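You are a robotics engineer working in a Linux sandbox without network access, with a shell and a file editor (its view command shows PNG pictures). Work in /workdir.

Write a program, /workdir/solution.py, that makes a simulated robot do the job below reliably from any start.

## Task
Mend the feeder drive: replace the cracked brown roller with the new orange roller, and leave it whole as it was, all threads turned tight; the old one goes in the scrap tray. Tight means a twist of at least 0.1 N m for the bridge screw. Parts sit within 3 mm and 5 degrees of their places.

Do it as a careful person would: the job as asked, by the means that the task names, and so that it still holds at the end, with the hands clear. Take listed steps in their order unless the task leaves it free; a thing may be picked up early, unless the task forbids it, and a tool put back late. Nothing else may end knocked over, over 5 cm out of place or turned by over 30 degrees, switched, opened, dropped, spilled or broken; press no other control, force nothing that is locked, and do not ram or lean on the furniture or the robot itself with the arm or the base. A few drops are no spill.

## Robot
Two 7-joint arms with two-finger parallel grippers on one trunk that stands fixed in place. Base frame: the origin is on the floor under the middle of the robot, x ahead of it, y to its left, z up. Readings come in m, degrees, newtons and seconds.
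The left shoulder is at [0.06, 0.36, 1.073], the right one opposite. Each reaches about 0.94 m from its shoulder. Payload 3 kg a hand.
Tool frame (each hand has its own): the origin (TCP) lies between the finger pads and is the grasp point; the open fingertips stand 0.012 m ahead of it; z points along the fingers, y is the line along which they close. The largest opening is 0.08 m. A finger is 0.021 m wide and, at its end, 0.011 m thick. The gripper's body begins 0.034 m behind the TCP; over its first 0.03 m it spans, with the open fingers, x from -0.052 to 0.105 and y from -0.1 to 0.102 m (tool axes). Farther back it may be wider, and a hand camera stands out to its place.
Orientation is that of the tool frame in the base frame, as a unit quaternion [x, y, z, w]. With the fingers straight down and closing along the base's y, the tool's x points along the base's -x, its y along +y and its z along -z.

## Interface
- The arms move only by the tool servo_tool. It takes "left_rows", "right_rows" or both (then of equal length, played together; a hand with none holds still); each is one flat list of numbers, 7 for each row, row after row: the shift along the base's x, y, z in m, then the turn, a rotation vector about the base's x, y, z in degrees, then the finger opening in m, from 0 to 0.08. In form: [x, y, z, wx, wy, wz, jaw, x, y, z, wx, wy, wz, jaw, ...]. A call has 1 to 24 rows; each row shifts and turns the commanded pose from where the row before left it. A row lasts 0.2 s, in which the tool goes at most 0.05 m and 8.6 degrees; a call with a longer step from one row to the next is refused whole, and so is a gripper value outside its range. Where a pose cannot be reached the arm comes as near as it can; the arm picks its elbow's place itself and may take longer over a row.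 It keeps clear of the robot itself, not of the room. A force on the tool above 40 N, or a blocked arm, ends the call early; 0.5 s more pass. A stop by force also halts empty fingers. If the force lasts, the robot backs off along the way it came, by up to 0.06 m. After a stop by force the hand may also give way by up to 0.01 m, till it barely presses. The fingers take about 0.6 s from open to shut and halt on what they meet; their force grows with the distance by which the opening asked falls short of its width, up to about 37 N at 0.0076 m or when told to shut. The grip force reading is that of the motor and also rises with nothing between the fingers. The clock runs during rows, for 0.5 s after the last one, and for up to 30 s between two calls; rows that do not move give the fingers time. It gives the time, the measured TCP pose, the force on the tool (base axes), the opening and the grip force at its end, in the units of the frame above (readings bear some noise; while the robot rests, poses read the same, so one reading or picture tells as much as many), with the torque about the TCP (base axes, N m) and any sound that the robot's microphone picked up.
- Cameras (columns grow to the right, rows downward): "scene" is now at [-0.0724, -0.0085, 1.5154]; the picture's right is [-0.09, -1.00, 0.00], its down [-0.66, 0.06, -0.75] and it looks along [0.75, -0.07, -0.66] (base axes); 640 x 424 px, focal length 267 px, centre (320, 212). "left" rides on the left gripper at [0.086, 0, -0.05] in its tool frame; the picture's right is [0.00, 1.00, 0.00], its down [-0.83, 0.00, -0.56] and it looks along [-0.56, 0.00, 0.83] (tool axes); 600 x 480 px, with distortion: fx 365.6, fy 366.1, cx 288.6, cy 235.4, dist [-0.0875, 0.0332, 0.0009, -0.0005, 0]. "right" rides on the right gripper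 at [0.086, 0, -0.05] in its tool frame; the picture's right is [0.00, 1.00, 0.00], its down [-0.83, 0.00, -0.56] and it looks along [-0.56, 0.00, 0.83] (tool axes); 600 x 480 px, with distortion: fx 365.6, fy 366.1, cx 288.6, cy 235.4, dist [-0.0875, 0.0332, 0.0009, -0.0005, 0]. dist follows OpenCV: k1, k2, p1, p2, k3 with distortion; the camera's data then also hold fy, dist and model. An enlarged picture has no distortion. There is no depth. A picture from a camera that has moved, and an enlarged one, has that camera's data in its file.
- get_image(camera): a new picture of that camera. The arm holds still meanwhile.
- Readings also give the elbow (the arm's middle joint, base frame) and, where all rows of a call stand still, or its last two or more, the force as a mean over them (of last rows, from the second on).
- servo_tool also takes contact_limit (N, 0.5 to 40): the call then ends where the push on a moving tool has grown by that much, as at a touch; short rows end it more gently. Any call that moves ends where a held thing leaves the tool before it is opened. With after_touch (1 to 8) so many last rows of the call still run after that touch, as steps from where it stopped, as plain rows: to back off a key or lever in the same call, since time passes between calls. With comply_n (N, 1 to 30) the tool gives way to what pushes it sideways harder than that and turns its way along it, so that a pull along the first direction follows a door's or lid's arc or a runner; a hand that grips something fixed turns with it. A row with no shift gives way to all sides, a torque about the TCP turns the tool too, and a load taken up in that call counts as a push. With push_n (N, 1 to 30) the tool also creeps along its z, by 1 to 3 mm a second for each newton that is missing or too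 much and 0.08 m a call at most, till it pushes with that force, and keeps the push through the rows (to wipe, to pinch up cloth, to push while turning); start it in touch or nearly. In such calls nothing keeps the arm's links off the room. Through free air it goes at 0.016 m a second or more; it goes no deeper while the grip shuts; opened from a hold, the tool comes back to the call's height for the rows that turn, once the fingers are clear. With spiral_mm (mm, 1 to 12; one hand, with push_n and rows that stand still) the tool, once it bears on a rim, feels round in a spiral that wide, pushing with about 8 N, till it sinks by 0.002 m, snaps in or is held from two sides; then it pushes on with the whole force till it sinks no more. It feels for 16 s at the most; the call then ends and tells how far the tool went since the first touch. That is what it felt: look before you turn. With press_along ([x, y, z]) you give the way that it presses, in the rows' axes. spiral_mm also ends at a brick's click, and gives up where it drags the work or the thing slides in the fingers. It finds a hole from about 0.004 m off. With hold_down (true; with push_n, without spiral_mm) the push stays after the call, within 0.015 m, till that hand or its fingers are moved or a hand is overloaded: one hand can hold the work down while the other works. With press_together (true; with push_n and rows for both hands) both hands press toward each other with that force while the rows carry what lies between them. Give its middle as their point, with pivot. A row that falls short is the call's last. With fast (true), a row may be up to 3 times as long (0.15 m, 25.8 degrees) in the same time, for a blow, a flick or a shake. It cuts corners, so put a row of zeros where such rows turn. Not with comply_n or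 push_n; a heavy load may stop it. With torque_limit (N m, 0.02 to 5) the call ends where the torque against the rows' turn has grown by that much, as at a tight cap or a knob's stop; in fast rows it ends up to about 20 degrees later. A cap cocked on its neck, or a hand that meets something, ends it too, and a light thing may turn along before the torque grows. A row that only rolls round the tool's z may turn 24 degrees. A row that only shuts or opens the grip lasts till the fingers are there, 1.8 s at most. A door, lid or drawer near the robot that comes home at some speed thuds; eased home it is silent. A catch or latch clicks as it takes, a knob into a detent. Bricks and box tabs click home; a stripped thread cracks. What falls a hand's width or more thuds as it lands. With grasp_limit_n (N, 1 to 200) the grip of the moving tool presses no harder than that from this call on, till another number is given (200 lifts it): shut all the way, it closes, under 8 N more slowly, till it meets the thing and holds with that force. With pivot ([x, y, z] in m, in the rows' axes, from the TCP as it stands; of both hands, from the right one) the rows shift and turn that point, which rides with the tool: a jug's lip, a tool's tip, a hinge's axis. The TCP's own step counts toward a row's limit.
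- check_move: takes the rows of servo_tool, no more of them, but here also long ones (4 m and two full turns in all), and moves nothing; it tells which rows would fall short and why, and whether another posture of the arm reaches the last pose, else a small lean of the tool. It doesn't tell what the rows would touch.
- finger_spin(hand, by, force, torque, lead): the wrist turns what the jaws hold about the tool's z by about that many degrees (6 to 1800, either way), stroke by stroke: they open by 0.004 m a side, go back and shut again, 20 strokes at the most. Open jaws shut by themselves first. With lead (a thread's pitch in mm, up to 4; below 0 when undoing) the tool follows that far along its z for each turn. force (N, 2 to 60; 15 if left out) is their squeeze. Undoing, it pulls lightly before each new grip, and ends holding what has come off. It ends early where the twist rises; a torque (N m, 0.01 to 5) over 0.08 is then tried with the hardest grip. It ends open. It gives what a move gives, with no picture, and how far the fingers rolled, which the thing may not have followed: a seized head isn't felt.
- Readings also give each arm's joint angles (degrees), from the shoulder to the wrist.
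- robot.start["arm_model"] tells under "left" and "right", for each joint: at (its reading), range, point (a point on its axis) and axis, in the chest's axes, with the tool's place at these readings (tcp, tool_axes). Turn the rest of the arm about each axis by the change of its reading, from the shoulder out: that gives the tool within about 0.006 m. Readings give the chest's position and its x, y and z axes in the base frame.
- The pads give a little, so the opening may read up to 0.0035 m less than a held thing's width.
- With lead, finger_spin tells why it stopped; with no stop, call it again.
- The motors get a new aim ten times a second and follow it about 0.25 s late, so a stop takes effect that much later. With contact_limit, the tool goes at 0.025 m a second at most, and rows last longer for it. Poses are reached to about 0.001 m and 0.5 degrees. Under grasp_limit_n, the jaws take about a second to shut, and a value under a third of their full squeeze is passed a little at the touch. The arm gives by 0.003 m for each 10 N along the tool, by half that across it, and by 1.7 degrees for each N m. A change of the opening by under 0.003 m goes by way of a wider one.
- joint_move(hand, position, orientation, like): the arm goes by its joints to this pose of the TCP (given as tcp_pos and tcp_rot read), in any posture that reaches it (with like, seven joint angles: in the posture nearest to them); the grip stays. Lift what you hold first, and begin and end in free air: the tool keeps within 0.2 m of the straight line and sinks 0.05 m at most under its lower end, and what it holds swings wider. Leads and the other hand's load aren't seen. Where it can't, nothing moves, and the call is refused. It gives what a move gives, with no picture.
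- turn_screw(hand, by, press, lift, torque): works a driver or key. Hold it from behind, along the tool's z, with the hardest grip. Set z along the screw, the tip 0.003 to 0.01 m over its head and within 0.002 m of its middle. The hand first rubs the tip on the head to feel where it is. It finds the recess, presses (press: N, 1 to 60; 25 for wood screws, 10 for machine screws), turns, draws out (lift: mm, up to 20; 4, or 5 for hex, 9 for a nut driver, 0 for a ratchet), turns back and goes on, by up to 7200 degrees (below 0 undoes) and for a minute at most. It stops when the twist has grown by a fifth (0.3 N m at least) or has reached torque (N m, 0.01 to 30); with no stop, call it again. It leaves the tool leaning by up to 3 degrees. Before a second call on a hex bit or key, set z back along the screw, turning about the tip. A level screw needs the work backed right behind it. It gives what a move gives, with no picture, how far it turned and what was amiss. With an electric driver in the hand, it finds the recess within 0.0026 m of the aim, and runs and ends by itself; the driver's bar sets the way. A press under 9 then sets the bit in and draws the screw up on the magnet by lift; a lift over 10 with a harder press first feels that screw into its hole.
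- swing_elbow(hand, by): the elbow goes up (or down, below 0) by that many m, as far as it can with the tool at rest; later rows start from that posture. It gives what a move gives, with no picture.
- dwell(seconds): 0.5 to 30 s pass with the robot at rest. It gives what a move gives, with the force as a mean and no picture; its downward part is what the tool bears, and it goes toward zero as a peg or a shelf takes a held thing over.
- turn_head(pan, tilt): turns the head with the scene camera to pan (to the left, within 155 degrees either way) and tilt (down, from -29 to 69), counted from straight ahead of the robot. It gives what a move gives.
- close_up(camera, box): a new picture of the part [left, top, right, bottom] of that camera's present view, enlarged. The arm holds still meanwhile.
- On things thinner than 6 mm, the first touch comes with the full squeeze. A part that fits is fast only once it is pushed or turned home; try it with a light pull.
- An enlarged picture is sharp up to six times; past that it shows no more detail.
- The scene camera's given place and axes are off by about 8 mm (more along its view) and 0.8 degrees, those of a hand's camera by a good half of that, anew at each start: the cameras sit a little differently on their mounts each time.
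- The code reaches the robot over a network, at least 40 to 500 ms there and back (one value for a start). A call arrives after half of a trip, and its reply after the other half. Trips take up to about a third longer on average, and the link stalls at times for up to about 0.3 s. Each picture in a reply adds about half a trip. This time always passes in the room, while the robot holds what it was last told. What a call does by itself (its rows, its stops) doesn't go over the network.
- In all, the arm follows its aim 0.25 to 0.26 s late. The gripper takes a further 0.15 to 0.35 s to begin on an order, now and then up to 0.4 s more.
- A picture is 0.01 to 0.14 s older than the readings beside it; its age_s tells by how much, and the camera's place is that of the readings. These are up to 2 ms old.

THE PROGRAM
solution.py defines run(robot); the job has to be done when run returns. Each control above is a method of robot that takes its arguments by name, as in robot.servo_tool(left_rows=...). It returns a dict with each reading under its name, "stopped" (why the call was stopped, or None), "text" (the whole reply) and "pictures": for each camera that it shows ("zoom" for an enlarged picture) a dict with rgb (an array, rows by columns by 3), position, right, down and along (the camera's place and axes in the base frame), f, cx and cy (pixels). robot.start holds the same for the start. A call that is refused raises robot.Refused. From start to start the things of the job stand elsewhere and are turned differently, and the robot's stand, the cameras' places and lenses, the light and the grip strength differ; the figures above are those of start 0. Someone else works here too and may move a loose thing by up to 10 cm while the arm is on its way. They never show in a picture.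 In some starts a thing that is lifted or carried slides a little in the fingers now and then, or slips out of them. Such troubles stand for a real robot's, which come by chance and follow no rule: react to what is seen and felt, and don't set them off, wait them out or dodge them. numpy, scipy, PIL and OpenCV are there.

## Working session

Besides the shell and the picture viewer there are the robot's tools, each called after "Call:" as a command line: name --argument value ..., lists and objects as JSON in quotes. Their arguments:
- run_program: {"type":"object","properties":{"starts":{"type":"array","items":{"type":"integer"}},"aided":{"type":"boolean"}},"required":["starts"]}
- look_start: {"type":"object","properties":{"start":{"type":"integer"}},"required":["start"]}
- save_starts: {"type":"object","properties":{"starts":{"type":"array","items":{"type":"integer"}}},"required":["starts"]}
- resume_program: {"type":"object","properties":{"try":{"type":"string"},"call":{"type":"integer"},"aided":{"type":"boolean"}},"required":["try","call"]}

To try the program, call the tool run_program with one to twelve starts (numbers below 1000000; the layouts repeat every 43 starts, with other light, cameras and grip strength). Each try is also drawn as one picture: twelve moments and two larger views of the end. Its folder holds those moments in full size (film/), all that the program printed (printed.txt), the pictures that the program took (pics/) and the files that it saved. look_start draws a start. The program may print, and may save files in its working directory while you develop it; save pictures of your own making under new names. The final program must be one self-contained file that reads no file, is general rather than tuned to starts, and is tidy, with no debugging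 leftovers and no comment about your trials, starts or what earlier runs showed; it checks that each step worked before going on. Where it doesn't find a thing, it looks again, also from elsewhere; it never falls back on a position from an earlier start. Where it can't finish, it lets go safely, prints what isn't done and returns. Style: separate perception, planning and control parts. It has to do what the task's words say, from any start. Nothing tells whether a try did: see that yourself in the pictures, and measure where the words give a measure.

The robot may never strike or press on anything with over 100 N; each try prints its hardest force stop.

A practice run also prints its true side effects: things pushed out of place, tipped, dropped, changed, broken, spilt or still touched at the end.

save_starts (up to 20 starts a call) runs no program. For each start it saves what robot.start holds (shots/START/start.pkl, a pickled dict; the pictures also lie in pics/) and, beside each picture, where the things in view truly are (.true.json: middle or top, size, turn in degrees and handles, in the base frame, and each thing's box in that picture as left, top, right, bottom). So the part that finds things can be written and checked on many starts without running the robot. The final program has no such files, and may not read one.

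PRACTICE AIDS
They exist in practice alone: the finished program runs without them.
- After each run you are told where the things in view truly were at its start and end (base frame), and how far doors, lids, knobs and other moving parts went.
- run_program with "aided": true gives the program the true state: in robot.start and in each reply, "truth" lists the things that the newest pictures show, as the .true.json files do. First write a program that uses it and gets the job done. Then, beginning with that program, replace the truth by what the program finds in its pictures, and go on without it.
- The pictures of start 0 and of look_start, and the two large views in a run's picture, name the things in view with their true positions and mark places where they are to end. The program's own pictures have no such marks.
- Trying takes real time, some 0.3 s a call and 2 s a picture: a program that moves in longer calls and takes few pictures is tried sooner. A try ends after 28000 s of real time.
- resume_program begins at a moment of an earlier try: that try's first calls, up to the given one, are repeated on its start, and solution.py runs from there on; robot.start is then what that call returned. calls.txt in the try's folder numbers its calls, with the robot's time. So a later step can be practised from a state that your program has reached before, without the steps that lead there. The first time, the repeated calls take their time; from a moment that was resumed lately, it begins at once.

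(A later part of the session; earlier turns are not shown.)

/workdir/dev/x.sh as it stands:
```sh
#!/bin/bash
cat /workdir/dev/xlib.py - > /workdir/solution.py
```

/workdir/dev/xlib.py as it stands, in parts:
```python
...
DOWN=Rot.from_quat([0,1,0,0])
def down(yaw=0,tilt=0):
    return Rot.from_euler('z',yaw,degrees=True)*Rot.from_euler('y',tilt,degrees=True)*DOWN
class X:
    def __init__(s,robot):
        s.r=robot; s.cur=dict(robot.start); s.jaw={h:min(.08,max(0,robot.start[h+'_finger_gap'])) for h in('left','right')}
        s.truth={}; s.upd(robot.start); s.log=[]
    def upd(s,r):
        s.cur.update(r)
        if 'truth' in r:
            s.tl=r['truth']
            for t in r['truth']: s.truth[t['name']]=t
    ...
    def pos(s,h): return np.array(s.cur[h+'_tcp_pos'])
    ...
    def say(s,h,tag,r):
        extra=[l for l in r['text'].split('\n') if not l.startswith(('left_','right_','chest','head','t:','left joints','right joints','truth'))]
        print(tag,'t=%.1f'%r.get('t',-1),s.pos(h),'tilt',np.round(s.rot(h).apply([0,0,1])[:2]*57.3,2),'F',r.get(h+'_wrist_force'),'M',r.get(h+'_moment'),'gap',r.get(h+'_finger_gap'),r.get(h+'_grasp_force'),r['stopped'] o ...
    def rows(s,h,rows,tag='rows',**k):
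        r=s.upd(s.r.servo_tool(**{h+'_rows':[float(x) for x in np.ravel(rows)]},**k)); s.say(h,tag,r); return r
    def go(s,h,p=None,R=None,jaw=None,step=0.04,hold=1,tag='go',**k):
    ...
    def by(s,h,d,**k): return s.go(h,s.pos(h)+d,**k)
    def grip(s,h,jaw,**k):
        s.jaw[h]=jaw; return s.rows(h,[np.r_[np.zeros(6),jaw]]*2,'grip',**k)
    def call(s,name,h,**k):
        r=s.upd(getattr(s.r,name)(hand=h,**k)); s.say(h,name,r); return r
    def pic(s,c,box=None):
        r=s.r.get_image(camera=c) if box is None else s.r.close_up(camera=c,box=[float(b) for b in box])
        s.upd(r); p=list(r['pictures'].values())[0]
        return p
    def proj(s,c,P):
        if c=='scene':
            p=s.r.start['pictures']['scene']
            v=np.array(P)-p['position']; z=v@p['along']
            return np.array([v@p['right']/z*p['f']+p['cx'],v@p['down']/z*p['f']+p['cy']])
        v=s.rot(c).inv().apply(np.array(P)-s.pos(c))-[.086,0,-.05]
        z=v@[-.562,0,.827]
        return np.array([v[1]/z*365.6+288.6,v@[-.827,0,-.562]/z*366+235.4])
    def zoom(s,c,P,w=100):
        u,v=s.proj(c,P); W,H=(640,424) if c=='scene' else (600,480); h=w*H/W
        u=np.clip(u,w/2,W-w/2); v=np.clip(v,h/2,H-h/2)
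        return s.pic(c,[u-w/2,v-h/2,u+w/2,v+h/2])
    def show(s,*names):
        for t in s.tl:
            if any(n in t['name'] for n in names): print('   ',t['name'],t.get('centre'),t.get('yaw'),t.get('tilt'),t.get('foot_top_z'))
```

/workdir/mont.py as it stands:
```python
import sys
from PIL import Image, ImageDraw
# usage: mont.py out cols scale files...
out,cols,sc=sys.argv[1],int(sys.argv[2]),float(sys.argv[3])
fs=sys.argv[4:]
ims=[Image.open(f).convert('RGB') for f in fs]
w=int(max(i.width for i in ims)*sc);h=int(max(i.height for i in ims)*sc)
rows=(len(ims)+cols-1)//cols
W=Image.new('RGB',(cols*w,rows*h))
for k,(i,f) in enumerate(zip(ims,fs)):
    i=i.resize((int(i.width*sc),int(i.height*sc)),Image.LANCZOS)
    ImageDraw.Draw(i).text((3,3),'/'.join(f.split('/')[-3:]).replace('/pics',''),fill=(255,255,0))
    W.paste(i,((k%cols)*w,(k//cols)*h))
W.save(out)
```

View /workdir/m.png

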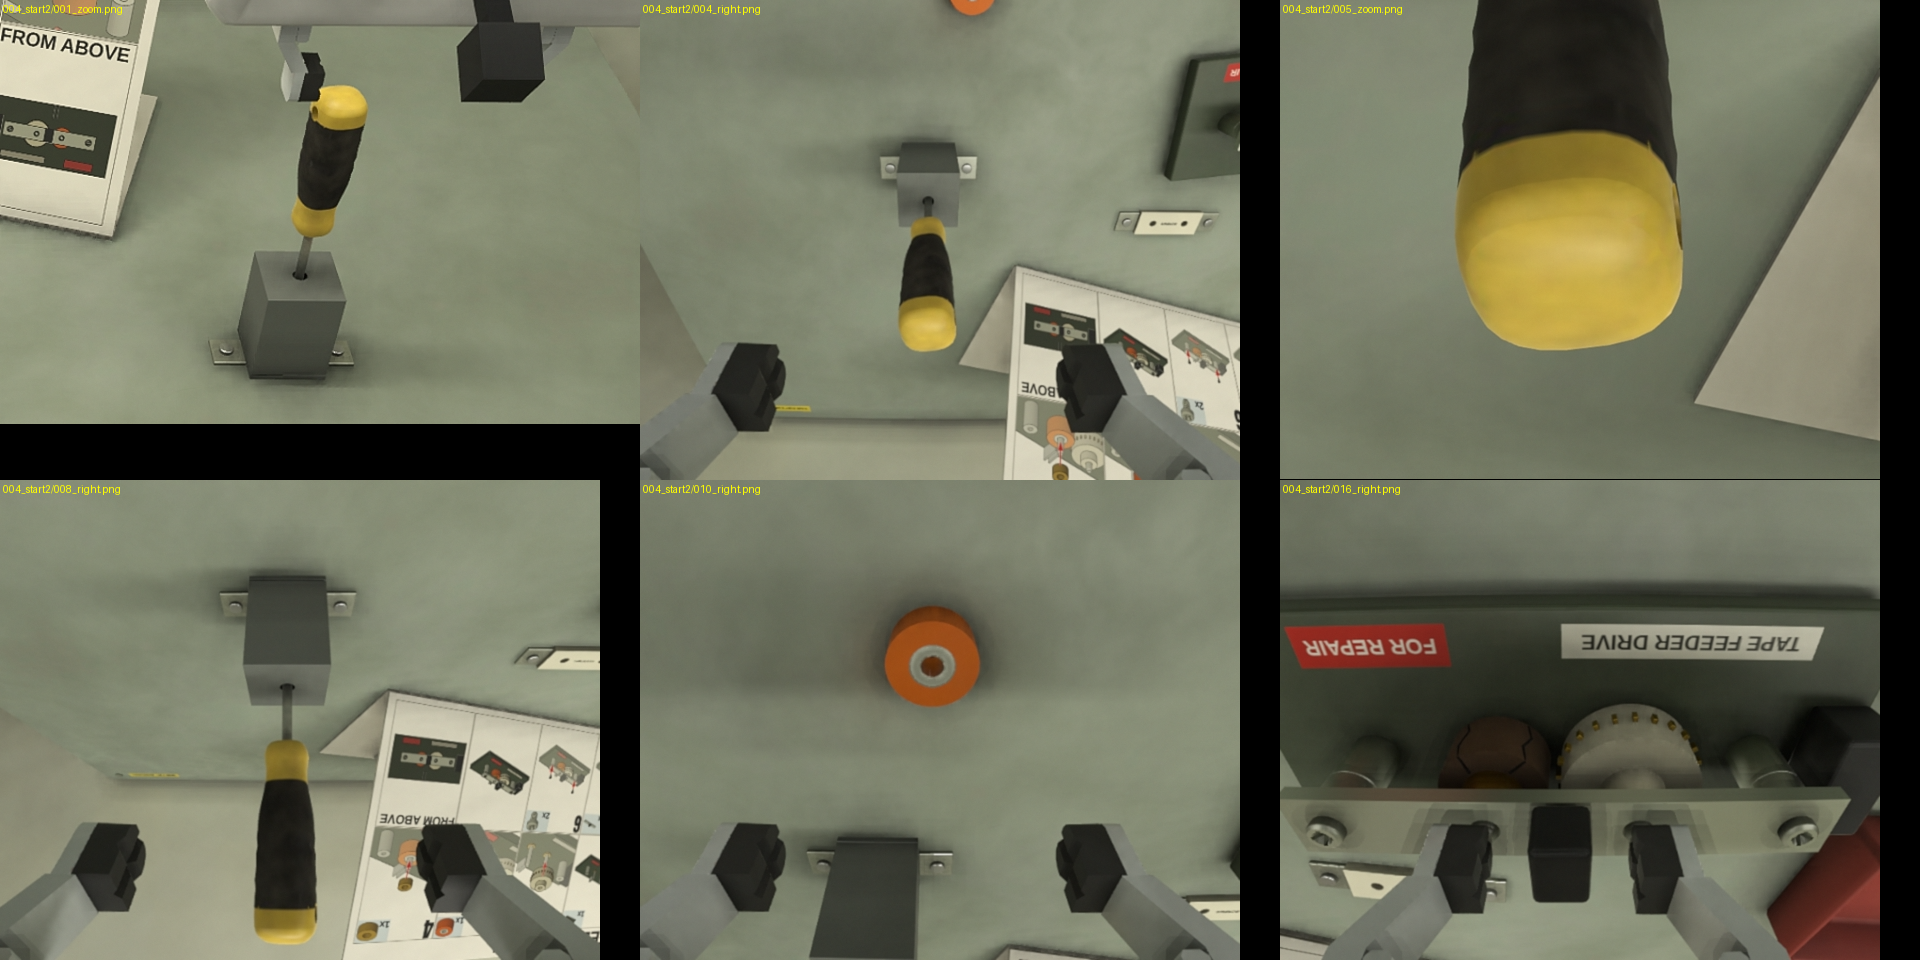

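```bash
cd /workdir; python3 - <<'EOF'
s=open('dev/xlib.py').read()
s=s.replace("class X:","_LOG=open('log.txt','w')\ndef print(*a):\n    _LOG.write(' '.join(str(x) for x in a)+'\\n'); _LOG.flush()\nclass X:")
s=s.replace("r['stopped'] or '',' | '.join(extra))","' | '.join(extra).replace('; the commanded pose now lies on the row\\'s line, as far along as the tool got',''))")
open('dev/xlib.py','w').write(s)
EOF
cat > dev/last.sh <<'EOF'
#!/bin/bash
cd /workdir; d=$(ls -d runs/* | tail -1); f=$(find $d -name log.txt); cut -c1-${W:-420} $f; tail -5 $d/printed.txt
python3 mont.py m.png ${C:-3} ${S:-1} $(ls $d/pics/*.png | grep -v 000_ | grep -v _scene| tail -${N:-6})
EOF
chmod +x dev/last.sh
dev/x.sh <<'EOF'
def run(robot):
    x=X(robot); h='right'
    b=x.truth['feeder drive base']; c=np.array(b['centre']); yaw=b['yaw']
    u=np.array([np.cos(np.radians(yaw)),np.sin(np.radians(yaw)),0])
    sd=np.array(x.truth['cross screwdriver']['handles'][0])
    x.go('left',[0.45,0.42,1.1],DOWN)
    ax=np.array([.29*.052,.956*.052,1]); ax/=np.linalg.norm(ax)
    R=Rot.align_vectors([-ax],[[0,0,-1]])[0]*DOWN
    g=sd+ax*.021
    x.go(h,g+ax*.06,R,hold=2); x.go(h,g,R,step=.02,hold=2); x.pic(h)
    x.grip(h,0); x.pic(h)
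    x.by(h,ax*.09,step=.02); x.go(h,None,DOWN,hold=2); x.pic(h); x.pic('scene'); x.show('driver')
    x.zoom(h,x.pos(h)+[0,0,-.17],100)
    s=c+.07*u
    x.go(h,[s[0],s[1],.795+.18+.02],DOWN,hold=3)
    x.go(h,[s[0],s[1],.795+.18+.008],DOWN,hold=3)
    x.pic('scene'); x.show('driver','screw')
    x.zoom(h,x.pos(h)+[0,0,-.18],100)
    x.zoom('scene',[s[0],s[1],.8],60)
EOF
```

```text
(no output)
```

Call:
run_program --starts '[5]' --aided true

```text
start 5: the program ran to its end; ended at 17 s after 16 calls; force stops 0; side effects: fd driver is still touched; picture: runs/005_start5/film.png
truly, at the start (base frame, m): feeder drive base middle [0.647, 0.029, 0.767], turned -78.0 degrees; tape sprocket middle [0.642, 0.051, 0.772], turned -78.0 degrees; new orange roller middle [0.718, -0.181, 0.749], turned -25.0 degrees; brass spacer middle [0.651, 0.007, 0.781], turned -78.0 degrees; steel bridge middle [0.647, 0.029, 0.797], turned -78.0 degrees; bridge screw middle [0.632, 0.097, 0.789], turned -78.0 degrees; bridge screw middle [0.661, -0.04, 0.789], turned -78.0 degrees; cracked brown roller middle [0.651, 0.007, 0.768], turned -78.0 degrees; scrap top [0.8, 0.25, 0.744], turned -90.0 degrees; scrap tray middle [0.8, 0.25, 0.755], turned -90.0 degrees; cross screwdriver middle [0.782, -0.306, 0.846], turned -107.0 degrees
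truly, at the end (base frame, m): feeder drive base middle [0.647, 0.029, 0.767], turned -78.0 degrees; tape sprocket middle [0.642, 0.051, 0.772], turned -78.0 degrees; new orange roller middle [0.718, -0.181, 0.749], turned -25.0 degrees; brass spacer middle [0.651, 0.007, 0.781], turned -78.0 degrees; steel bridge middle [0.647, 0.029, 0.797], turned -78.0 degrees; bridge screw middle [0.632, 0.097, 0.789], turned -78.0 degrees; bridge screw middle [0.661, -0.04, 0.789], turned -78.0 degrees; cracked brown roller middle [0.651, 0.007, 0.768], turned -78.0 degrees; scrap top [0.8, 0.25, 0.744], turned -90.0 degrees; cross screwdriver middle [0.661, -0.04, 0.903], turned -93.0 degrees; leaflet middle [1.012, -0.065, 0.873], turned -105.0 degrees; scrap tray middle [0.8, 0.25, 0.755], turned -90.0 degrees
```

```bash
cd /workdir; dev/last.sh
```

```text
go t=2.2 [0.4478 0.4198 1.1001] tilt [-0.11  0.  ] F [-0.4, 0.1, 0.6] M [0.01, 0.01, 0.01] gap 0.0799 0.1 
go t=5.0 [ 0.7838 -0.2977  0.9837] tilt [-0.69 -2.75] F [-0.2, -0.9, -0.3] M [0.0, -0.01, 0.0] gap 0.0798 0.1 
go t=6.7 [ 0.7834 -0.3023  0.9248] tilt [-1.15 -2.75] F [0.2, -0.4, -0.3] M [0.01, 0.05, 0.0] gap 0.0798 0.0 
grip t=8.8 [ 0.7834 -0.3023  0.9251] tilt [-1.03 -2.98] F [1.1, 0.1, 0.6] M [-0.02, 0.03, 0.01] gap 0.0288 39.6 
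go t=10.8 [ 0.785  -0.2966  1.0135] tilt [-1.03 -2.75] F [0.1, 0.0, -1.3] M [-0.02, 0.05, 0.02] gap 0.0287 38.9 
go t=12.0 [ 0.7849 -0.2965  1.014 ] tilt [ 0.23 -0.23] F [0.5, 0.0, -0.6] M [0.0, 0.01, 0.01] gap 0.0287 38.7 
    cross screwdriver [0.785, -0.297, 0.936] -81.0 89 [0.833, 1.038]
go t=15.3 [ 0.6619 -0.0395  0.9962] tilt [-0.23 -0.  ] F [0.2, 0.3, -1.4] M [0.0, 0.02, 0.01] gap 0.0287 39.4 
go t=16.7 [ 0.6621 -0.0393  0.9815] tilt [ 0.11 -0.  ] F [-0.1, -0.9, -0.4] M [0.0, -0.01, 0.03] gap 0.0287 39.0 
    bridge screw [0.632, 0.097, 0.789] -78.0 0 [0.783, 0.796]
    bridge screw [0.661, -0.04, 0.789] -78.0 0 [0.783, 0.796]
    cross screwdriver [0.661, -0.04, 0.903] -93.0 89 [0.801, 1.005]
```

View /workdir/m.png

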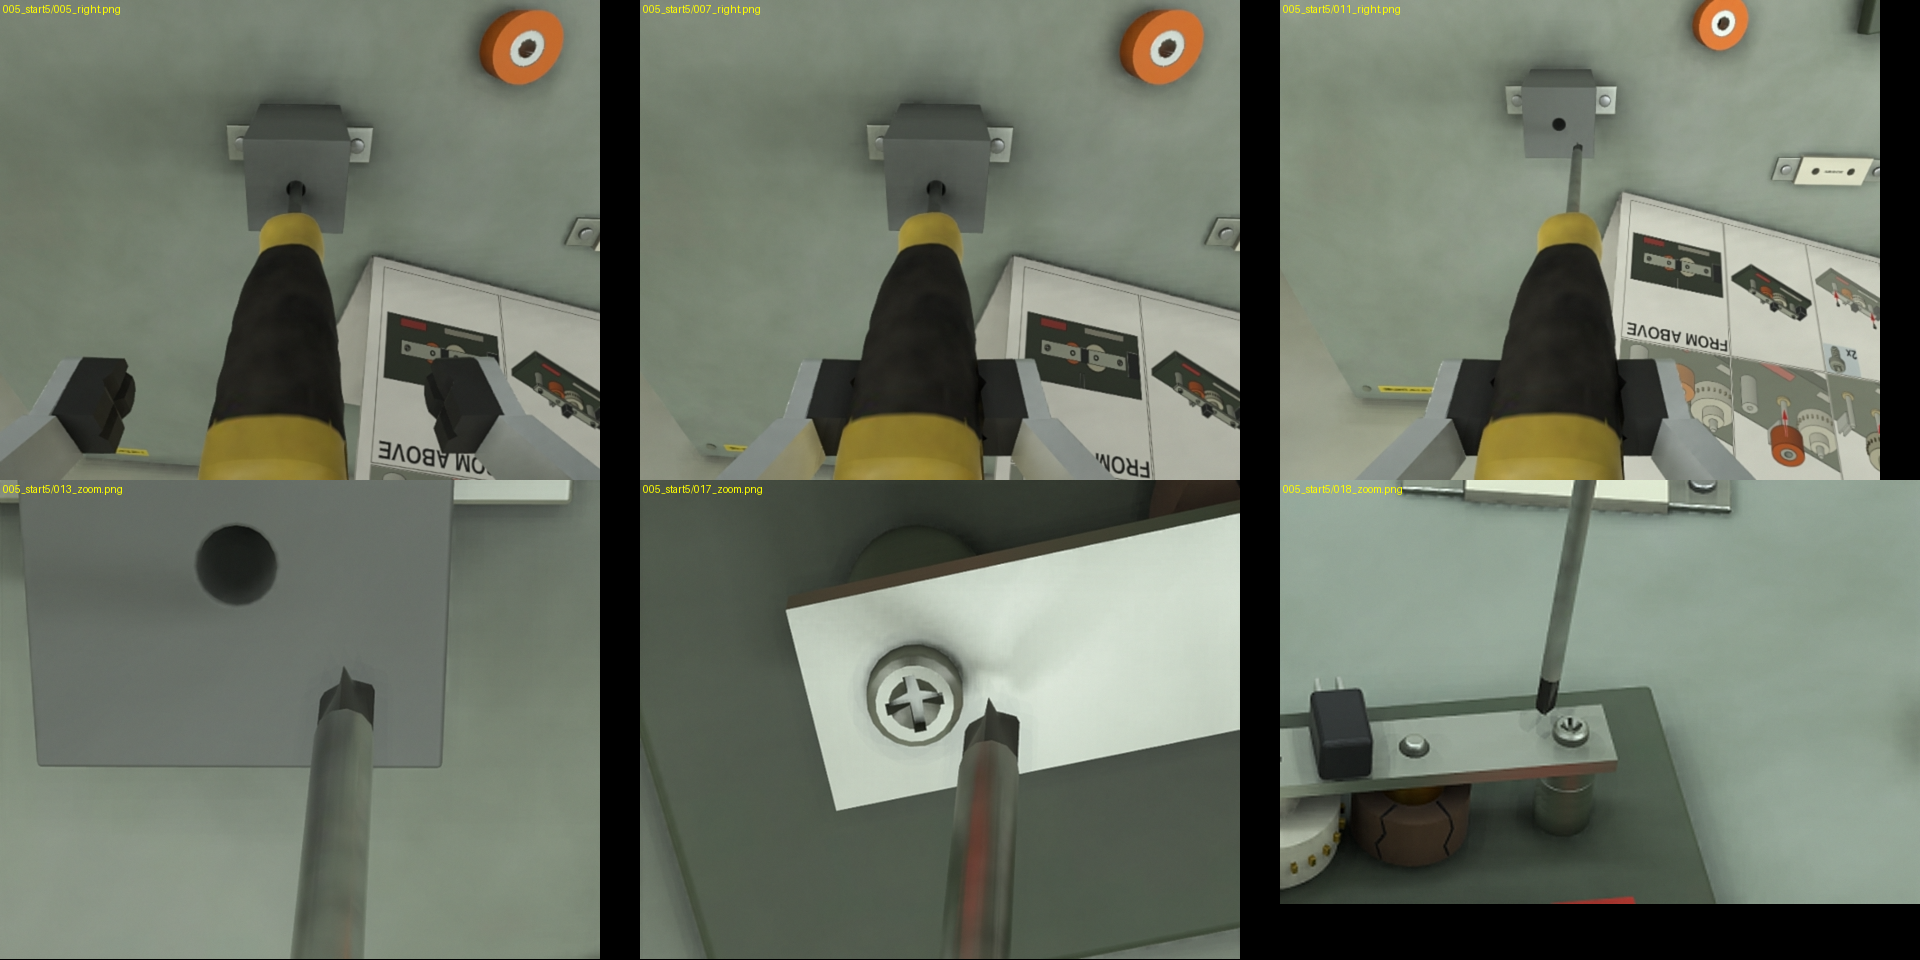

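```bash
cd /workdir; dev/x.sh <<'EOF'
def run(robot):
    x=X(robot); h='right'
    b=x.truth['feeder drive base']; c=np.array(b['centre']); yaw=b['yaw']
    u=np.array([np.cos(np.radians(yaw)),np.sin(np.radians(yaw)),0])
    sd=np.array(x.truth['cross screwdriver']['handles'][0])
    x.go('left',[0.45,0.42,1.1],DOWN)
    ax=np.array([0,0,1]); R=DOWN
    g=sd+ax*.021
    x.go(h,g+ax*.06,R,hold=2); x.go(h,g,R,step=.02,hold=2); x.pic(h)
    x.grip(h,0); x.pic(h)
    x.by(h,ax*.09,step=.02,hold=3); x.pic(h); x.pic('scene'); x.show('driver')
    x.zoom(h,x.pos(h)+[0,0,-.17],100)
    s=c+.07*u
    x.go(h,[s[0],s[1],.795+.18+.02],DOWN,hold=3)
    x.go(h,[s[0],s[1],.795+.18+.008],DOWN,hold=3)
    x.pic('scene'); x.show('driver','screw')
    x.zoom(h,x.pos(h)+[0,0,-.18],100)
    x.zoom('scene',[s[0],s[1],.8],60)
EOF
```

```text
(no output)
```

Call:
run_program --starts '[5]' --aided true

```text
start 5: the program ran to its end; ended at 17 s after 15 calls; force stops 0; side effects: fd driver is still touched; picture: runs/006_start5/film.png
truly, at the start (base frame, m): feeder drive base middle [0.647, 0.029, 0.767], turned -78.0 degrees; tape sprocket middle [0.642, 0.051, 0.772], turned -78.0 degrees; new orange roller middle [0.718, -0.181, 0.749], turned -25.0 degrees; brass spacer middle [0.651, 0.007, 0.781], turned -78.0 degrees; steel bridge middle [0.647, 0.029, 0.797], turned -78.0 degrees; bridge screw middle [0.632, 0.097, 0.789], turned -78.0 degrees; bridge screw middle [0.661, -0.04, 0.789], turned -78.0 degrees; cracked brown roller middle [0.651, 0.007, 0.768], turned -78.0 degrees; scrap top [0.8, 0.25, 0.744], turned -90.0 degrees; scrap tray middle [0.8, 0.25, 0.755], turned -90.0 degrees; cross screwdriver middle [0.782, -0.306, 0.846],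 turned -107.0 degrees
truly, at the end (base frame, m): feeder drive base middle [0.647, 0.029, 0.767], turned -78.0 degrees; tape sprocket middle [0.642, 0.051, 0.772], turned -78.0 degrees; new orange roller middle [0.718, -0.181, 0.749], turned -25.0 degrees; brass spacer middle [0.651, 0.007, 0.781], turned -78.0 degrees; steel bridge middle [0.647, 0.029, 0.797], turned -78.0 degrees; bridge screw middle [0.632, 0.097, 0.789], turned -78.0 degrees; bridge screw middle [0.661, -0.04, 0.789], turned -78.0 degrees; cracked brown roller middle [0.651, 0.007, 0.768], turned -78.0 degrees; scrap top [0.8, 0.25, 0.744], turned -90.0 degrees; cross screwdriver middle [0.661, -0.043, 0.905], turned -109.0 degrees; leaflet middle [1.012, -0.065, 0.873], turned -105.0 degrees; scrap tray middle [0.8, 0.25, 0.755], turned -90.0 degrees
```

```bash
cd /workdir; S=0.7 dev/last.sh
```

```text
go t=2.2 [0.4479 0.4192 1.1003] tilt [-0.11  0.  ] F [-0.4, 0.1, 0.6] M [0.01, 0.01, 0.01] gap 0.0799 0.1 
go t=5.0 [ 0.7822 -0.301   0.985 ] tilt [0. 0.] F [0.1, 0.6, 0.0] M [-0.01, -0.04, -0.02] gap 0.0798 0.1 
go t=6.8 [ 0.7843 -0.3024  0.9233] tilt [0. 0.] F [0.3, 0.4, -0.3] M [0.01, 0.0, -0.02] gap 0.0798 0.0 
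grip t=9.0 [ 0.7843 -0.3024  0.9234] tilt [0. 0.] F [-0.2, 0.0, 0.9] M [0.02, 0.0, 0.02] gap 0.0283 39.2 
go t=11.3 [ 0.7842 -0.3014  1.0138] tilt [0. 0.] F [0.1, -0.5, -0.4] M [0.0, 0.0, 0.0] gap 0.0283 39.2 
    cross screwdriver [0.782, -0.306, 0.936] -109.0 87 [0.833, 1.039]
go t=14.8 [ 0.6605 -0.0411  0.9937] tilt [0. 0.] F [-0.1, 0.7, -1.0] M [0.01, -0.01, 0.0] gap 0.0283 38.8 
go t=16.3 [ 0.6627 -0.041   0.9827] tilt [0. 0.] F [-0.5, 0.3, -0.9] M [-0.01, 0.02, 0.0] gap 0.0283 39.6 
    bridge screw [0.632, 0.097, 0.789] -78.0 0 [0.783, 0.796]
    bridge screw [0.661, -0.04, 0.789] -78.0 0 [0.783, 0.796]
    cross screwdriver [0.661, -0.043, 0.905] -109.0 87 [0.802, 1.008]
```

View /workdir/m.png

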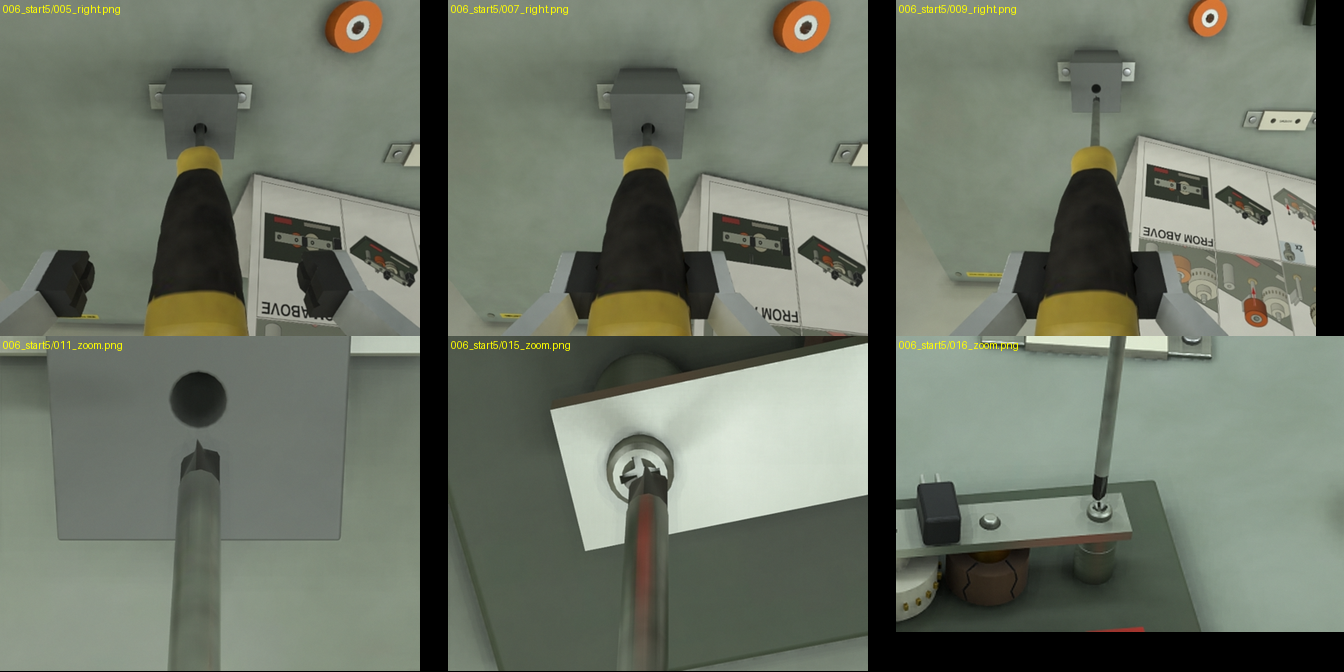

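```bash
cd /workdir; dev/x.sh <<'EOF'
def run(robot):
    x=X(robot); h='right'; x.jaw[h]=0
    x.by(h,[0,0,0])
    s=np.array([.661,-.04,.8])
    p0=x.pos(h)
    for i in range(5):
        x.call('turn_screw',h,by=-360,press=10,lift=4,torque=2)
        x.zoom('scene',s,50); x.show('driver','screw','base')
    x.by(h,[0,0,.015],step=.005)
    x.zoom('scene',s,50); x.show('driver','screw','base')
EOF
```

```text
(no output)
```

Call:
resume_program --try "runs/006_start5" --call 15 --aided true

```text
start 5: the program crashed; ended at 17 s after 0 calls; force stops 0; side effects: fd driver is still touched; picture: runs/007_start5/film.png
truly, at the start (base frame, m): feeder drive base middle [0.647, 0.029, 0.767], turned -78.0 degrees; tape sprocket middle [0.642, 0.051, 0.772], turned -78.0 degrees; new orange roller middle [0.718, -0.181, 0.749], turned -25.0 degrees; brass spacer middle [0.651, 0.007, 0.781], turned -78.0 degrees; steel bridge middle [0.647, 0.029, 0.797], turned -78.0 degrees; bridge screw middle [0.632, 0.097, 0.789], turned -78.0 degrees; bridge screw middle [0.661, -0.04, 0.789], turned -78.0 degrees; cracked brown roller middle [0.651, 0.007, 0.768], turned -78.0 degrees; scrap top [0.8, 0.25, 0.744], turned -90.0 degrees; scrap tray middle [0.8, 0.25, 0.755], turned -90.0 degrees; cross screwdriver middle [0.782, -0.306, 0.846], turned -107.0 degrees
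truly, at the end (base frame, m): feeder drive base middle [0.647, 0.029, 0.767], turned -78.0 degrees; tape sprocket middle [0.642, 0.051, 0.772], turned -78.0 degrees; new orange roller middle [0.718, -0.181, 0.749], turned -25.0 degrees; brass spacer middle [0.651, 0.007, 0.781], turned -78.0 degrees; steel bridge middle [0.647, 0.029, 0.797], turned -78.0 degrees; bridge screw middle [0.632, 0.097, 0.789], turned -78.0 degrees; bridge screw middle [0.661, -0.04, 0.789], turned -78.0 degrees; cracked brown roller middle [0.651, 0.007, 0.768], turned -78.0 degrees; scrap top [0.8, 0.25, 0.744], turned -90.0 degrees; cross screwdriver middle [0.661, -0.043, 0.906], turned -109.0 degrees; leaflet middle [1.012, -0.065, 0.873], turned -105.0 degrees; scrap tray middle [0.8, 0.25, 0.755], turned -90.0 degrees
Traceback (most recent call last):
  File "solution.py", line 62, in run
    x=X(robot); h='right'; x.jaw[h]=0
  File "solution.py", line 12, in __init__
    s.r=robot; s.cur=dict(robot.start); s.jaw={h:min(.08,max(0,robot.start[h+'_finger_gap'])) for h in('left','right')}
                                                               ~~~~~~~~~~~^^^^^^^^^^^^^^^^^
KeyError: 'left_finger_gap'
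```

```bash
cd /workdir; W=700 S=0.7 dev/last.sh
```

```text
    x=X(robot); h='right'; x.jaw[h]=0
  File "solution.py", line 12, in __init__
    s.r=robot; s.cur=dict(robot.start); s.jaw={h:min(.08,max(0,robot.start[h+'_finger_gap'])) for h in('left','right')}
                                                               ~~~~~~~~~~~^^^^^^^^^^^^^^^^^
KeyError: 'left_finger_gap'
```

View /workdir/m.png

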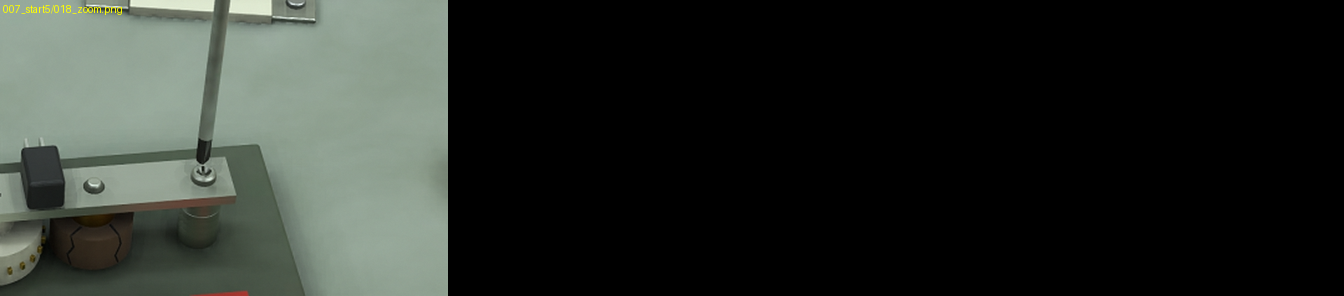

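```bash
cd /workdir; python3 - <<'EOF'
s=open('dev/xlib.py').read()
s=s.replace("s.r=robot; s.cur=dict(robot.start); s.jaw={h:min(.08,max(0,robot.start[h+'_finger_gap'])) for h in('left','right')}",
"s.r=robot; s.cur=dict(robot.start)\n        if 'left_tcp_pos' not in s.cur: s.cur.update(robot.dwell(seconds=.5))\n        s.jaw={h:0 if s.cur[h+'_grasp_force']>5 else min(.08,max(0,s.cur[h+'_finger_gap'])) for h in('left','right')}; s.scene=None")
s=s.replace("p=s.r.start['pictures']['scene']","s.scene=s.scene or s.pic('scene'); p=s.scene")
open('dev/xlib.py','w').write(s)
EOF
dev/x.sh <<'EOF'
def run(robot):
    x=X(robot); h='right'; x.jaw[h]=0
    s=np.array([.661,-.04,.8])
    p0=x.pos(h)
    for i in range(5):
        x.call('turn_screw',h,by=-360,press=10,lift=4,torque=2)
        x.zoom('scene',s,50); x.show('driver','screw','base')
    x.by(h,[0,0,.015],step=.005)
    x.zoom('scene',s,50); x.show('driver','screw','base')
EOF
```

```text
(no output)
```

Call:
resume_program --try "runs/006_start5" --call 15 --aided true

```text
start 5: the program ran to its end; ended at 298 s after 14 calls; force stops 0; side effects: fd driver is still touched; picture: runs/008_start5/film.png
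truly, at the start (base frame, m): feeder drive base middle [0.647, 0.029, 0.767], turned -78.0 degrees; tape sprocket middle [0.642, 0.051, 0.772], turned -78.0 degrees; new orange roller middle [0.718, -0.181, 0.749], turned -25.0 degrees; brass spacer middle [0.651, 0.007, 0.781], turned -78.0 degrees; steel bridge middle [0.647, 0.029, 0.797], turned -78.0 degrees; bridge screw middle [0.632, 0.097, 0.789], turned -78.0 degrees; bridge screw middle [0.661, -0.04, 0.789], turned -78.0 degrees; cracked brown roller middle [0.651, 0.007, 0.768], turned -78.0 degrees; scrap top [0.8, 0.25, 0.744], turned -90.0 degrees; scrap tray middle [0.8, 0.25, 0.755], turned -90.0 degrees; cross screwdriver middle [0.782, -0.306, 0.846], turned -107.0 degrees
truly, at the end (base frame, m): feeder drive base middle [0.647, 0.029, 0.767], turned -78.0 degrees; tape sprocket middle [0.642, 0.051, 0.772], turned -78.0 degrees; new orange roller middle [0.718, -0.181, 0.749], turned -25.0 degrees; brass spacer middle [0.651, 0.007, 0.781], turned -78.0 degrees; steel bridge middle [0.647, 0.029, 0.797], turned -78.0 degrees; bridge screw middle [0.632, 0.097, 0.789], turned -78.0 degrees; bridge screw middle [0.661, -0.04, 0.789], turned -75.0 degrees; cracked brown roller middle [0.651, 0.007, 0.768], turned -78.0 degrees; scrap top [0.8, 0.25, 0.744], turned -90.0 degrees; cross screwdriver middle [0.648, -0.046, 0.875], turned -50.0 degrees; leaflet middle [1.012, -0.065, 0.873], turned -105.0 degrees; scrap tray middle [0.8, 0.25, 0.755], turned -90.0 degrees
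```

```bash
cd /workdir; W=700 S=0.7 dev/last.sh
```

```text
turn_screw t=83.2 [ 0.6547 -0.0376  0.9726] tilt [-1.97  1.93] F [0.2, -0.4, -1.3] M [0.02, 0.01, 0.04] gap 0.0283 39.1 turned: -359.0
    feeder drive base [0.647, 0.029, 0.767] -78.0 0 [0.74, 0.795]
    bridge screw [0.632, 0.097, 0.789] -78.0 0 [0.783, 0.796]
    bridge screw [0.661, -0.04, 0.789] -75.0 0 [0.783, 0.796]
    cross screwdriver [0.656, -0.036, 0.895] 65.0 87 [0.792, 0.998]
turn_screw t=106.4 [ 0.6491 -0.0416  0.9732] tilt [0.19 1.68] F [0.2, -0.1, -0.5] M [0.05, 0.0, 0.01] gap 0.0283 38.6 turned: -359.0 | stopped: it comes no further out
    feeder drive base [0.647, 0.029, 0.767] -78.0 0 [0.74, 0.795]
    bridge screw [0.632, 0.097, 0.789] -78.0 0 [0.783, 0.796]
    bridge screw [0.661, -0.04, 0.789] -75.0 0 [0.783, 0.796]
    cross screwdriver [0.654, -0.04, 0.895] 21.0 86 [0.792, 0.998]
turn_screw t=169.4 [ 0.6459 -0.0425  0.9665] tilt [0.96 1.41] F [0.3, -0.3, 0.5] M [-0.02, -0.01, 0.0] gap 0.0283 39.5 turned: 0.0 | stopped: the bit has found no recess
    feeder drive base [0.647, 0.029, 0.767] -78.0 0 [0.74, 0.795]
    bridge screw [0.632, 0.097, 0.789] -78.0 0 [0.783, 0.796]
    bridge screw [0.661, -0.04, 0.789] -75.0 0 [0.783, 0.796]
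    cross screwdriver [0.65, -0.044, 0.888] -20.0 86 [0.785, 0.991]
turn_screw t=232.6 [ 0.6457 -0.0396  0.9376] tilt [0.88 1.33] F [-0.3, 1.1, 0.6] M [-0.02, -0.01, 0.0] gap 0.0283 39.3 turned: 0.0 | stopped: the bit has found no recess
    feeder drive base [0.647, 0.029, 0.767] -78.0 0 [0.74, 0.795]
    bridge screw [0.632, 0.097, 0.789] -78.0 0 [0.783, 0.796]
    bridge screw [0.661, -0.04, 0.789] -75.0 0 [0.783, 0.796]
    cross screwdriver [0.648, -0.043, 0.859] -24.0 87 [0.757, 0.962]
turn_screw t=295.7 [ 0.6467 -0.0418  0.9369] tilt [1.63 0.85] F [0.4, -0.6, 0.6] M [0.02, -0.04, -0.04] gap 0.0283 39.4 turned: 0.0 | stopped: the bit has found no recess
    feeder drive base [0.647, 0.029, 0.767] -78.0 0 [0.74, 0.795]
    bridge screw [0.632, 0.097, 0.789] -78.0 0 [0.783, 0.796]
    bridge screw [0.661, -0.04, 0.789] -75.0 0 [0.783, 0.796]
    cross screwdriver [0.648, -0.046, 0.859] -50.0 86 [0.756, 0.962]
go t=297.5 [ 0.6457 -0.041   0.9523] tilt [1.54 1.05] F [0.0, 0.2, -0.5] M [-0.02, -0.01, 0.02] gap 0.0283 38.9 
    feeder drive base [0.647, 0.029, 0.767] -78.0 0 [0.74, 0.795]
    bridge screw [0.632, 0.097, 0.789] -78.0 0 [0.783, 0.796]
    bridge screw [0.661, -0.04, 0.789] -75.0 0 [0.783, 0.796]
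    cross screwdriver [0.648, -0.046, 0.875] -50.0 86 [0.772, 0.977]
```

View /workdir/m.png

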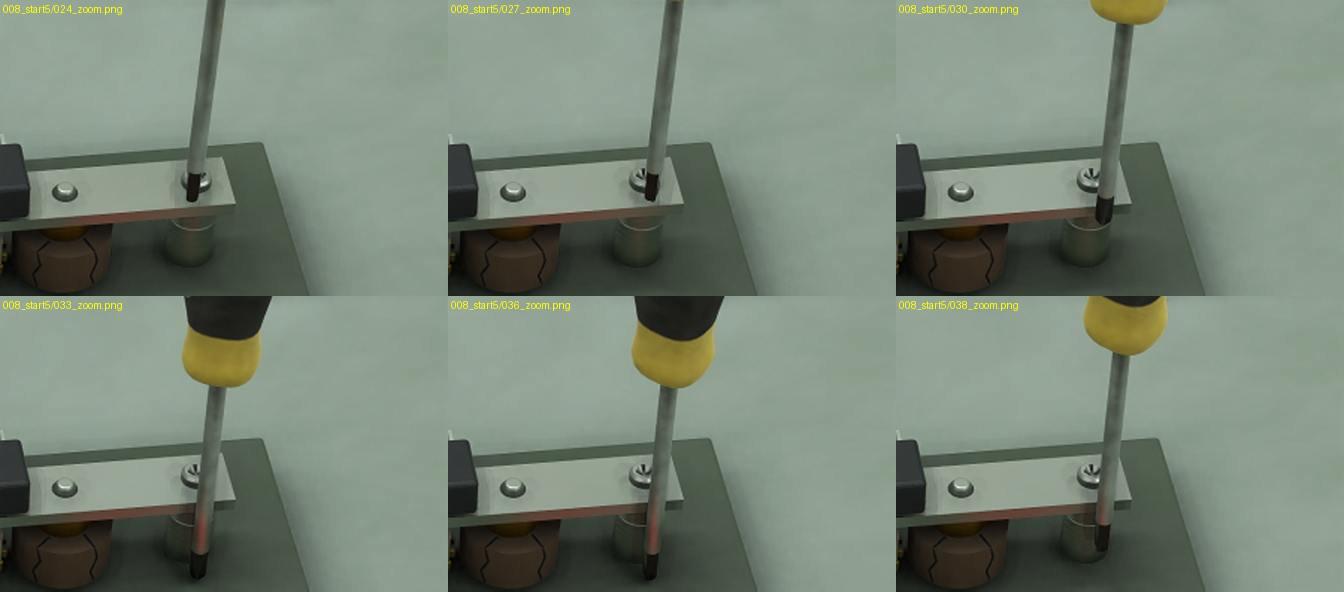

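```bash
cd /workdir; python3 - <<'EOF'
s=open('dev/xlib.py').read()
s=s.replace("        return p\n","        s.log.append((c,p,{k:v for k,v in s.cur.items() if k not in('pictures','text','arm_model')}))\n        return p\n    def save(s): pickle.dump(s.log,open('pics.pkl','wb'))\n")
open('dev/xlib.py','w').write(s)
EOF
dev/x.sh <<'EOF'
def run(robot):
    x=X(robot); h='right'
    b=x.truth['feeder drive base']; c=np.array(b['centre']); yaw=b['yaw']
    x.go('left',[0.45,0.42,1.1],DOWN)
    def look(P,yw,tilt,dist):
        R=down(yw,tilt); al=R.apply([-.562,0,.827]); cam=np.array(P)-al*dist
        x.go(h,cam-R.apply([.086,0,-.05]),R,hold=3)
        return x.pic(h)
    P=[c[0],c[1],.76]
    x.go(h,[c[0],c[1],.95],DOWN)
    for yw,tilt,dist in [(0,0,.22),(60,0,.22),(-60,0,.22),(0,34,.22),(0,-15,.24),(12,20,.17),(90,20,.2),(-40,20,.3),(12,0,.2)]:
        look(P,yw,tilt,dist)
    for i in range(6):
        x.rows(h,[0,0,0,0,0,0,.08]*2); p=x.pic(h); print('cam',p['position'],p['along'])
    for i in range(3):
        x.rows('left',[0,0,.01,0,0,0,.08]*2); p=x.pic(h); print('cam',p['position'],p['along'],x.pos(h))
    for i in range(8):
        x.rows(h,[.002*(-1)**(i//2),0,0,0,0,0,.08]+[0,0,0,0,0,0,.08]*2); p=x.pic(h); print('cam',p['position'],p['along'])
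    x.save()
EOF
```

```text
(no output)
```

Call:
run_program --starts '[5]' --aided true

```text
start 5: the program ran to its end; ended at 54 s after 54 calls; force stops 0; side effects: none; picture: runs/009_start5/film.png
truly, at the start (base frame, m): feeder drive base middle [0.647, 0.029, 0.767], turned -78.0 degrees; tape sprocket middle [0.642, 0.051, 0.772], turned -78.0 degrees; new orange roller middle [0.718, -0.181, 0.749], turned -25.0 degrees; brass spacer middle [0.651, 0.007, 0.781], turned -78.0 degrees; steel bridge middle [0.647, 0.029, 0.797], turned -78.0 degrees; bridge screw middle [0.632, 0.097, 0.789], turned -78.0 degrees; bridge screw middle [0.661, -0.04, 0.789], turned -78.0 degrees; cracked brown roller middle [0.651, 0.007, 0.768], turned -78.0 degrees; scrap top [0.8, 0.25, 0.744], turned -90.0 degrees; scrap tray middle [0.8, 0.25, 0.755], turned -90.0 degrees; cross screwdriver middle [0.782, -0.306, 0.846], turned -107.0 degrees
truly, at the end (base frame, m): feeder drive base middle [0.647, 0.029, 0.767], turned -78.0 degrees; tape sprocket middle [0.642, 0.051, 0.772], turned -78.0 degrees; new orange roller middle [0.718, -0.181, 0.749], turned -25.0 degrees; brass spacer middle [0.651, 0.007, 0.781], turned -78.0 degrees; steel bridge middle [0.647, 0.029, 0.797], turned -78.0 degrees; bridge screw middle [0.632, 0.097, 0.789], turned -78.0 degrees; bridge screw middle [0.661, -0.04, 0.789], turned -78.0 degrees; cracked brown roller middle [0.651, 0.007, 0.768], turned -78.0 degrees; scrap top [0.8, 0.25, 0.744], turned -90.0 degrees; scrap tray middle [0.8, 0.25, 0.755], turned -90.0 degrees; cross screwdriver middle [0.782, -0.306, 0.846], turned -107.0 degrees; leaflet middle [1.012, -0.065, 0.873], turned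 -105.0 degrees
```

```bash
cd /workdir; W=75 dev/last.sh | tail -35; d=$(ls -d runs/* | tail -1); ls $d; python3 mont.py m.png 3 1 $(ls $d/pics/*.png | grep -v 000_ | head -9)
```

```text
go t=32.7 [0.6197 0.0231 0.8759] tilt [-0.02  0.23] F [-0.7, -0.2, 0.1] M [
rows t=33.9 [0.6197 0.0231 0.8759] tilt [-0.02  0.23] F [0.1, -0.7, 0.5] M 
cam [0.5353 0.0062 0.9279] [ 0.5481  0.1241 -0.8272]
rows t=35.0 [0.6197 0.0231 0.8759] tilt [-0.02  0.23] F [0.0, 0.2, 0.0] M [
cam [0.5353 0.0062 0.9279] [ 0.5481  0.1241 -0.8272]
rows t=36.2 [0.6197 0.0231 0.8759] tilt [-0.02  0.23] F [0.0, -0.5, 0.1] M 
cam [0.5353 0.0062 0.928 ] [ 0.5481  0.1241 -0.8272]
rows t=37.4 [0.6197 0.0231 0.8759] tilt [-0.02  0.23] F [-0.2, 0.0, 0.0] M 
cam [0.5353 0.0062 0.928 ] [ 0.5481  0.1241 -0.8272]
rows t=38.6 [0.6197 0.0231 0.8759] tilt [-0.02  0.23] F [0.4, 0.7, 0.3] M [
cam [0.5353 0.0062 0.9279] [ 0.5481  0.1241 -0.8272]
rows t=39.8 [0.6197 0.0231 0.8759] tilt [-0.02  0.23] F [0.1, 0.1, 0.4] M [
cam [0.5353 0.0062 0.928 ] [ 0.5481  0.1241 -0.8272]
rows t=41.0 [0.4486 0.4187 1.1201] tilt [-0.11  0.  ] F [-0.1, 0.0, 0.6] M 
cam [0.5353 0.0062 0.928 ] [ 0.5481  0.1241 -0.8272] [0.6198 0.0232 0.8759]
rows t=42.1 [0.4492 0.4196 1.1406] tilt [-0.11  0.  ] F [0.9, -1.2, 0.6] M 
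cam [0.5353 0.0061 0.928 ] [ 0.5481  0.124  -0.8272] [0.6198 0.0231 0.8759]
rows t=43.3 [0.45   0.4204 1.1602] tilt [-0.11  0.  ] F [0.1, 1.1, 0.3] M [
cam [0.5353 0.0062 0.928 ] [ 0.5481  0.1241 -0.8272] [0.6198 0.0231 0.8759]
rows t=44.7 [0.6233 0.0243 0.8754] tilt [-0.02  0.23] F [0.2, -0.7, 0.8] M 
cam [0.5367 0.0055 0.927 ] [ 0.5463  0.1249 -0.8282]
rows t=46.0 [0.6241 0.0231 0.8764] tilt [-0.02  0.23] F [-0.4, -0.1, 0.2] M
cam [0.5395 0.0048 0.9281] [ 0.5488  0.1233 -0.8268]
rows t=47.4 [0.6224 0.0221 0.8761] tilt [-0.02  0.23] F [0.9, -0.1, 0.7] M 
cam [0.538  0.0041 0.9291] [ 0.5475  0.1238 -0.8276]
rows t=48.8 [0.6208 0.0237 0.8751] tilt [-0.02  0.23] F [-0.2, 0.9, -1.3] M
cam [0.536  0.0042 0.928 ] [ 0.5489  0.1244 -0.8266]
rows t=50.2 [0.6233 0.0224 0.8753] tilt [-0.02  0.23] F [0.3, -1.0, 0.1] M 
cam [0.5381 0.0048 0.9276] [ 0.5481  0.1246 -0.8271]
rows t=51.5 [0.6246 0.0236 0.8747] tilt [-0.02  0.23] F [1.2, -0.3, 0.6] M 
cam [0.5401 0.0046 0.9281] [ 0.5471  0.1269 -0.8274]
rows t=52.9 [0.6224 0.0236 0.8754] tilt [-0.02  0.23] F [-0.3, 1.3, 0.0] M 
cam [0.5382 0.0045 0.927 ] [ 0.5477  0.125  -0.8273]
rows t=54.3 [0.6214 0.0221 0.8759] tilt [-0.02  0.23] F [0.3, 1.4, -0.1] M 
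cam [0.5361 0.0047 0.9279] [ 0.5476  0.1235 -0.8276]
calls.txt
film
film.png
log.txt
pics
pics.pkl
printed.txt
solution.py
```

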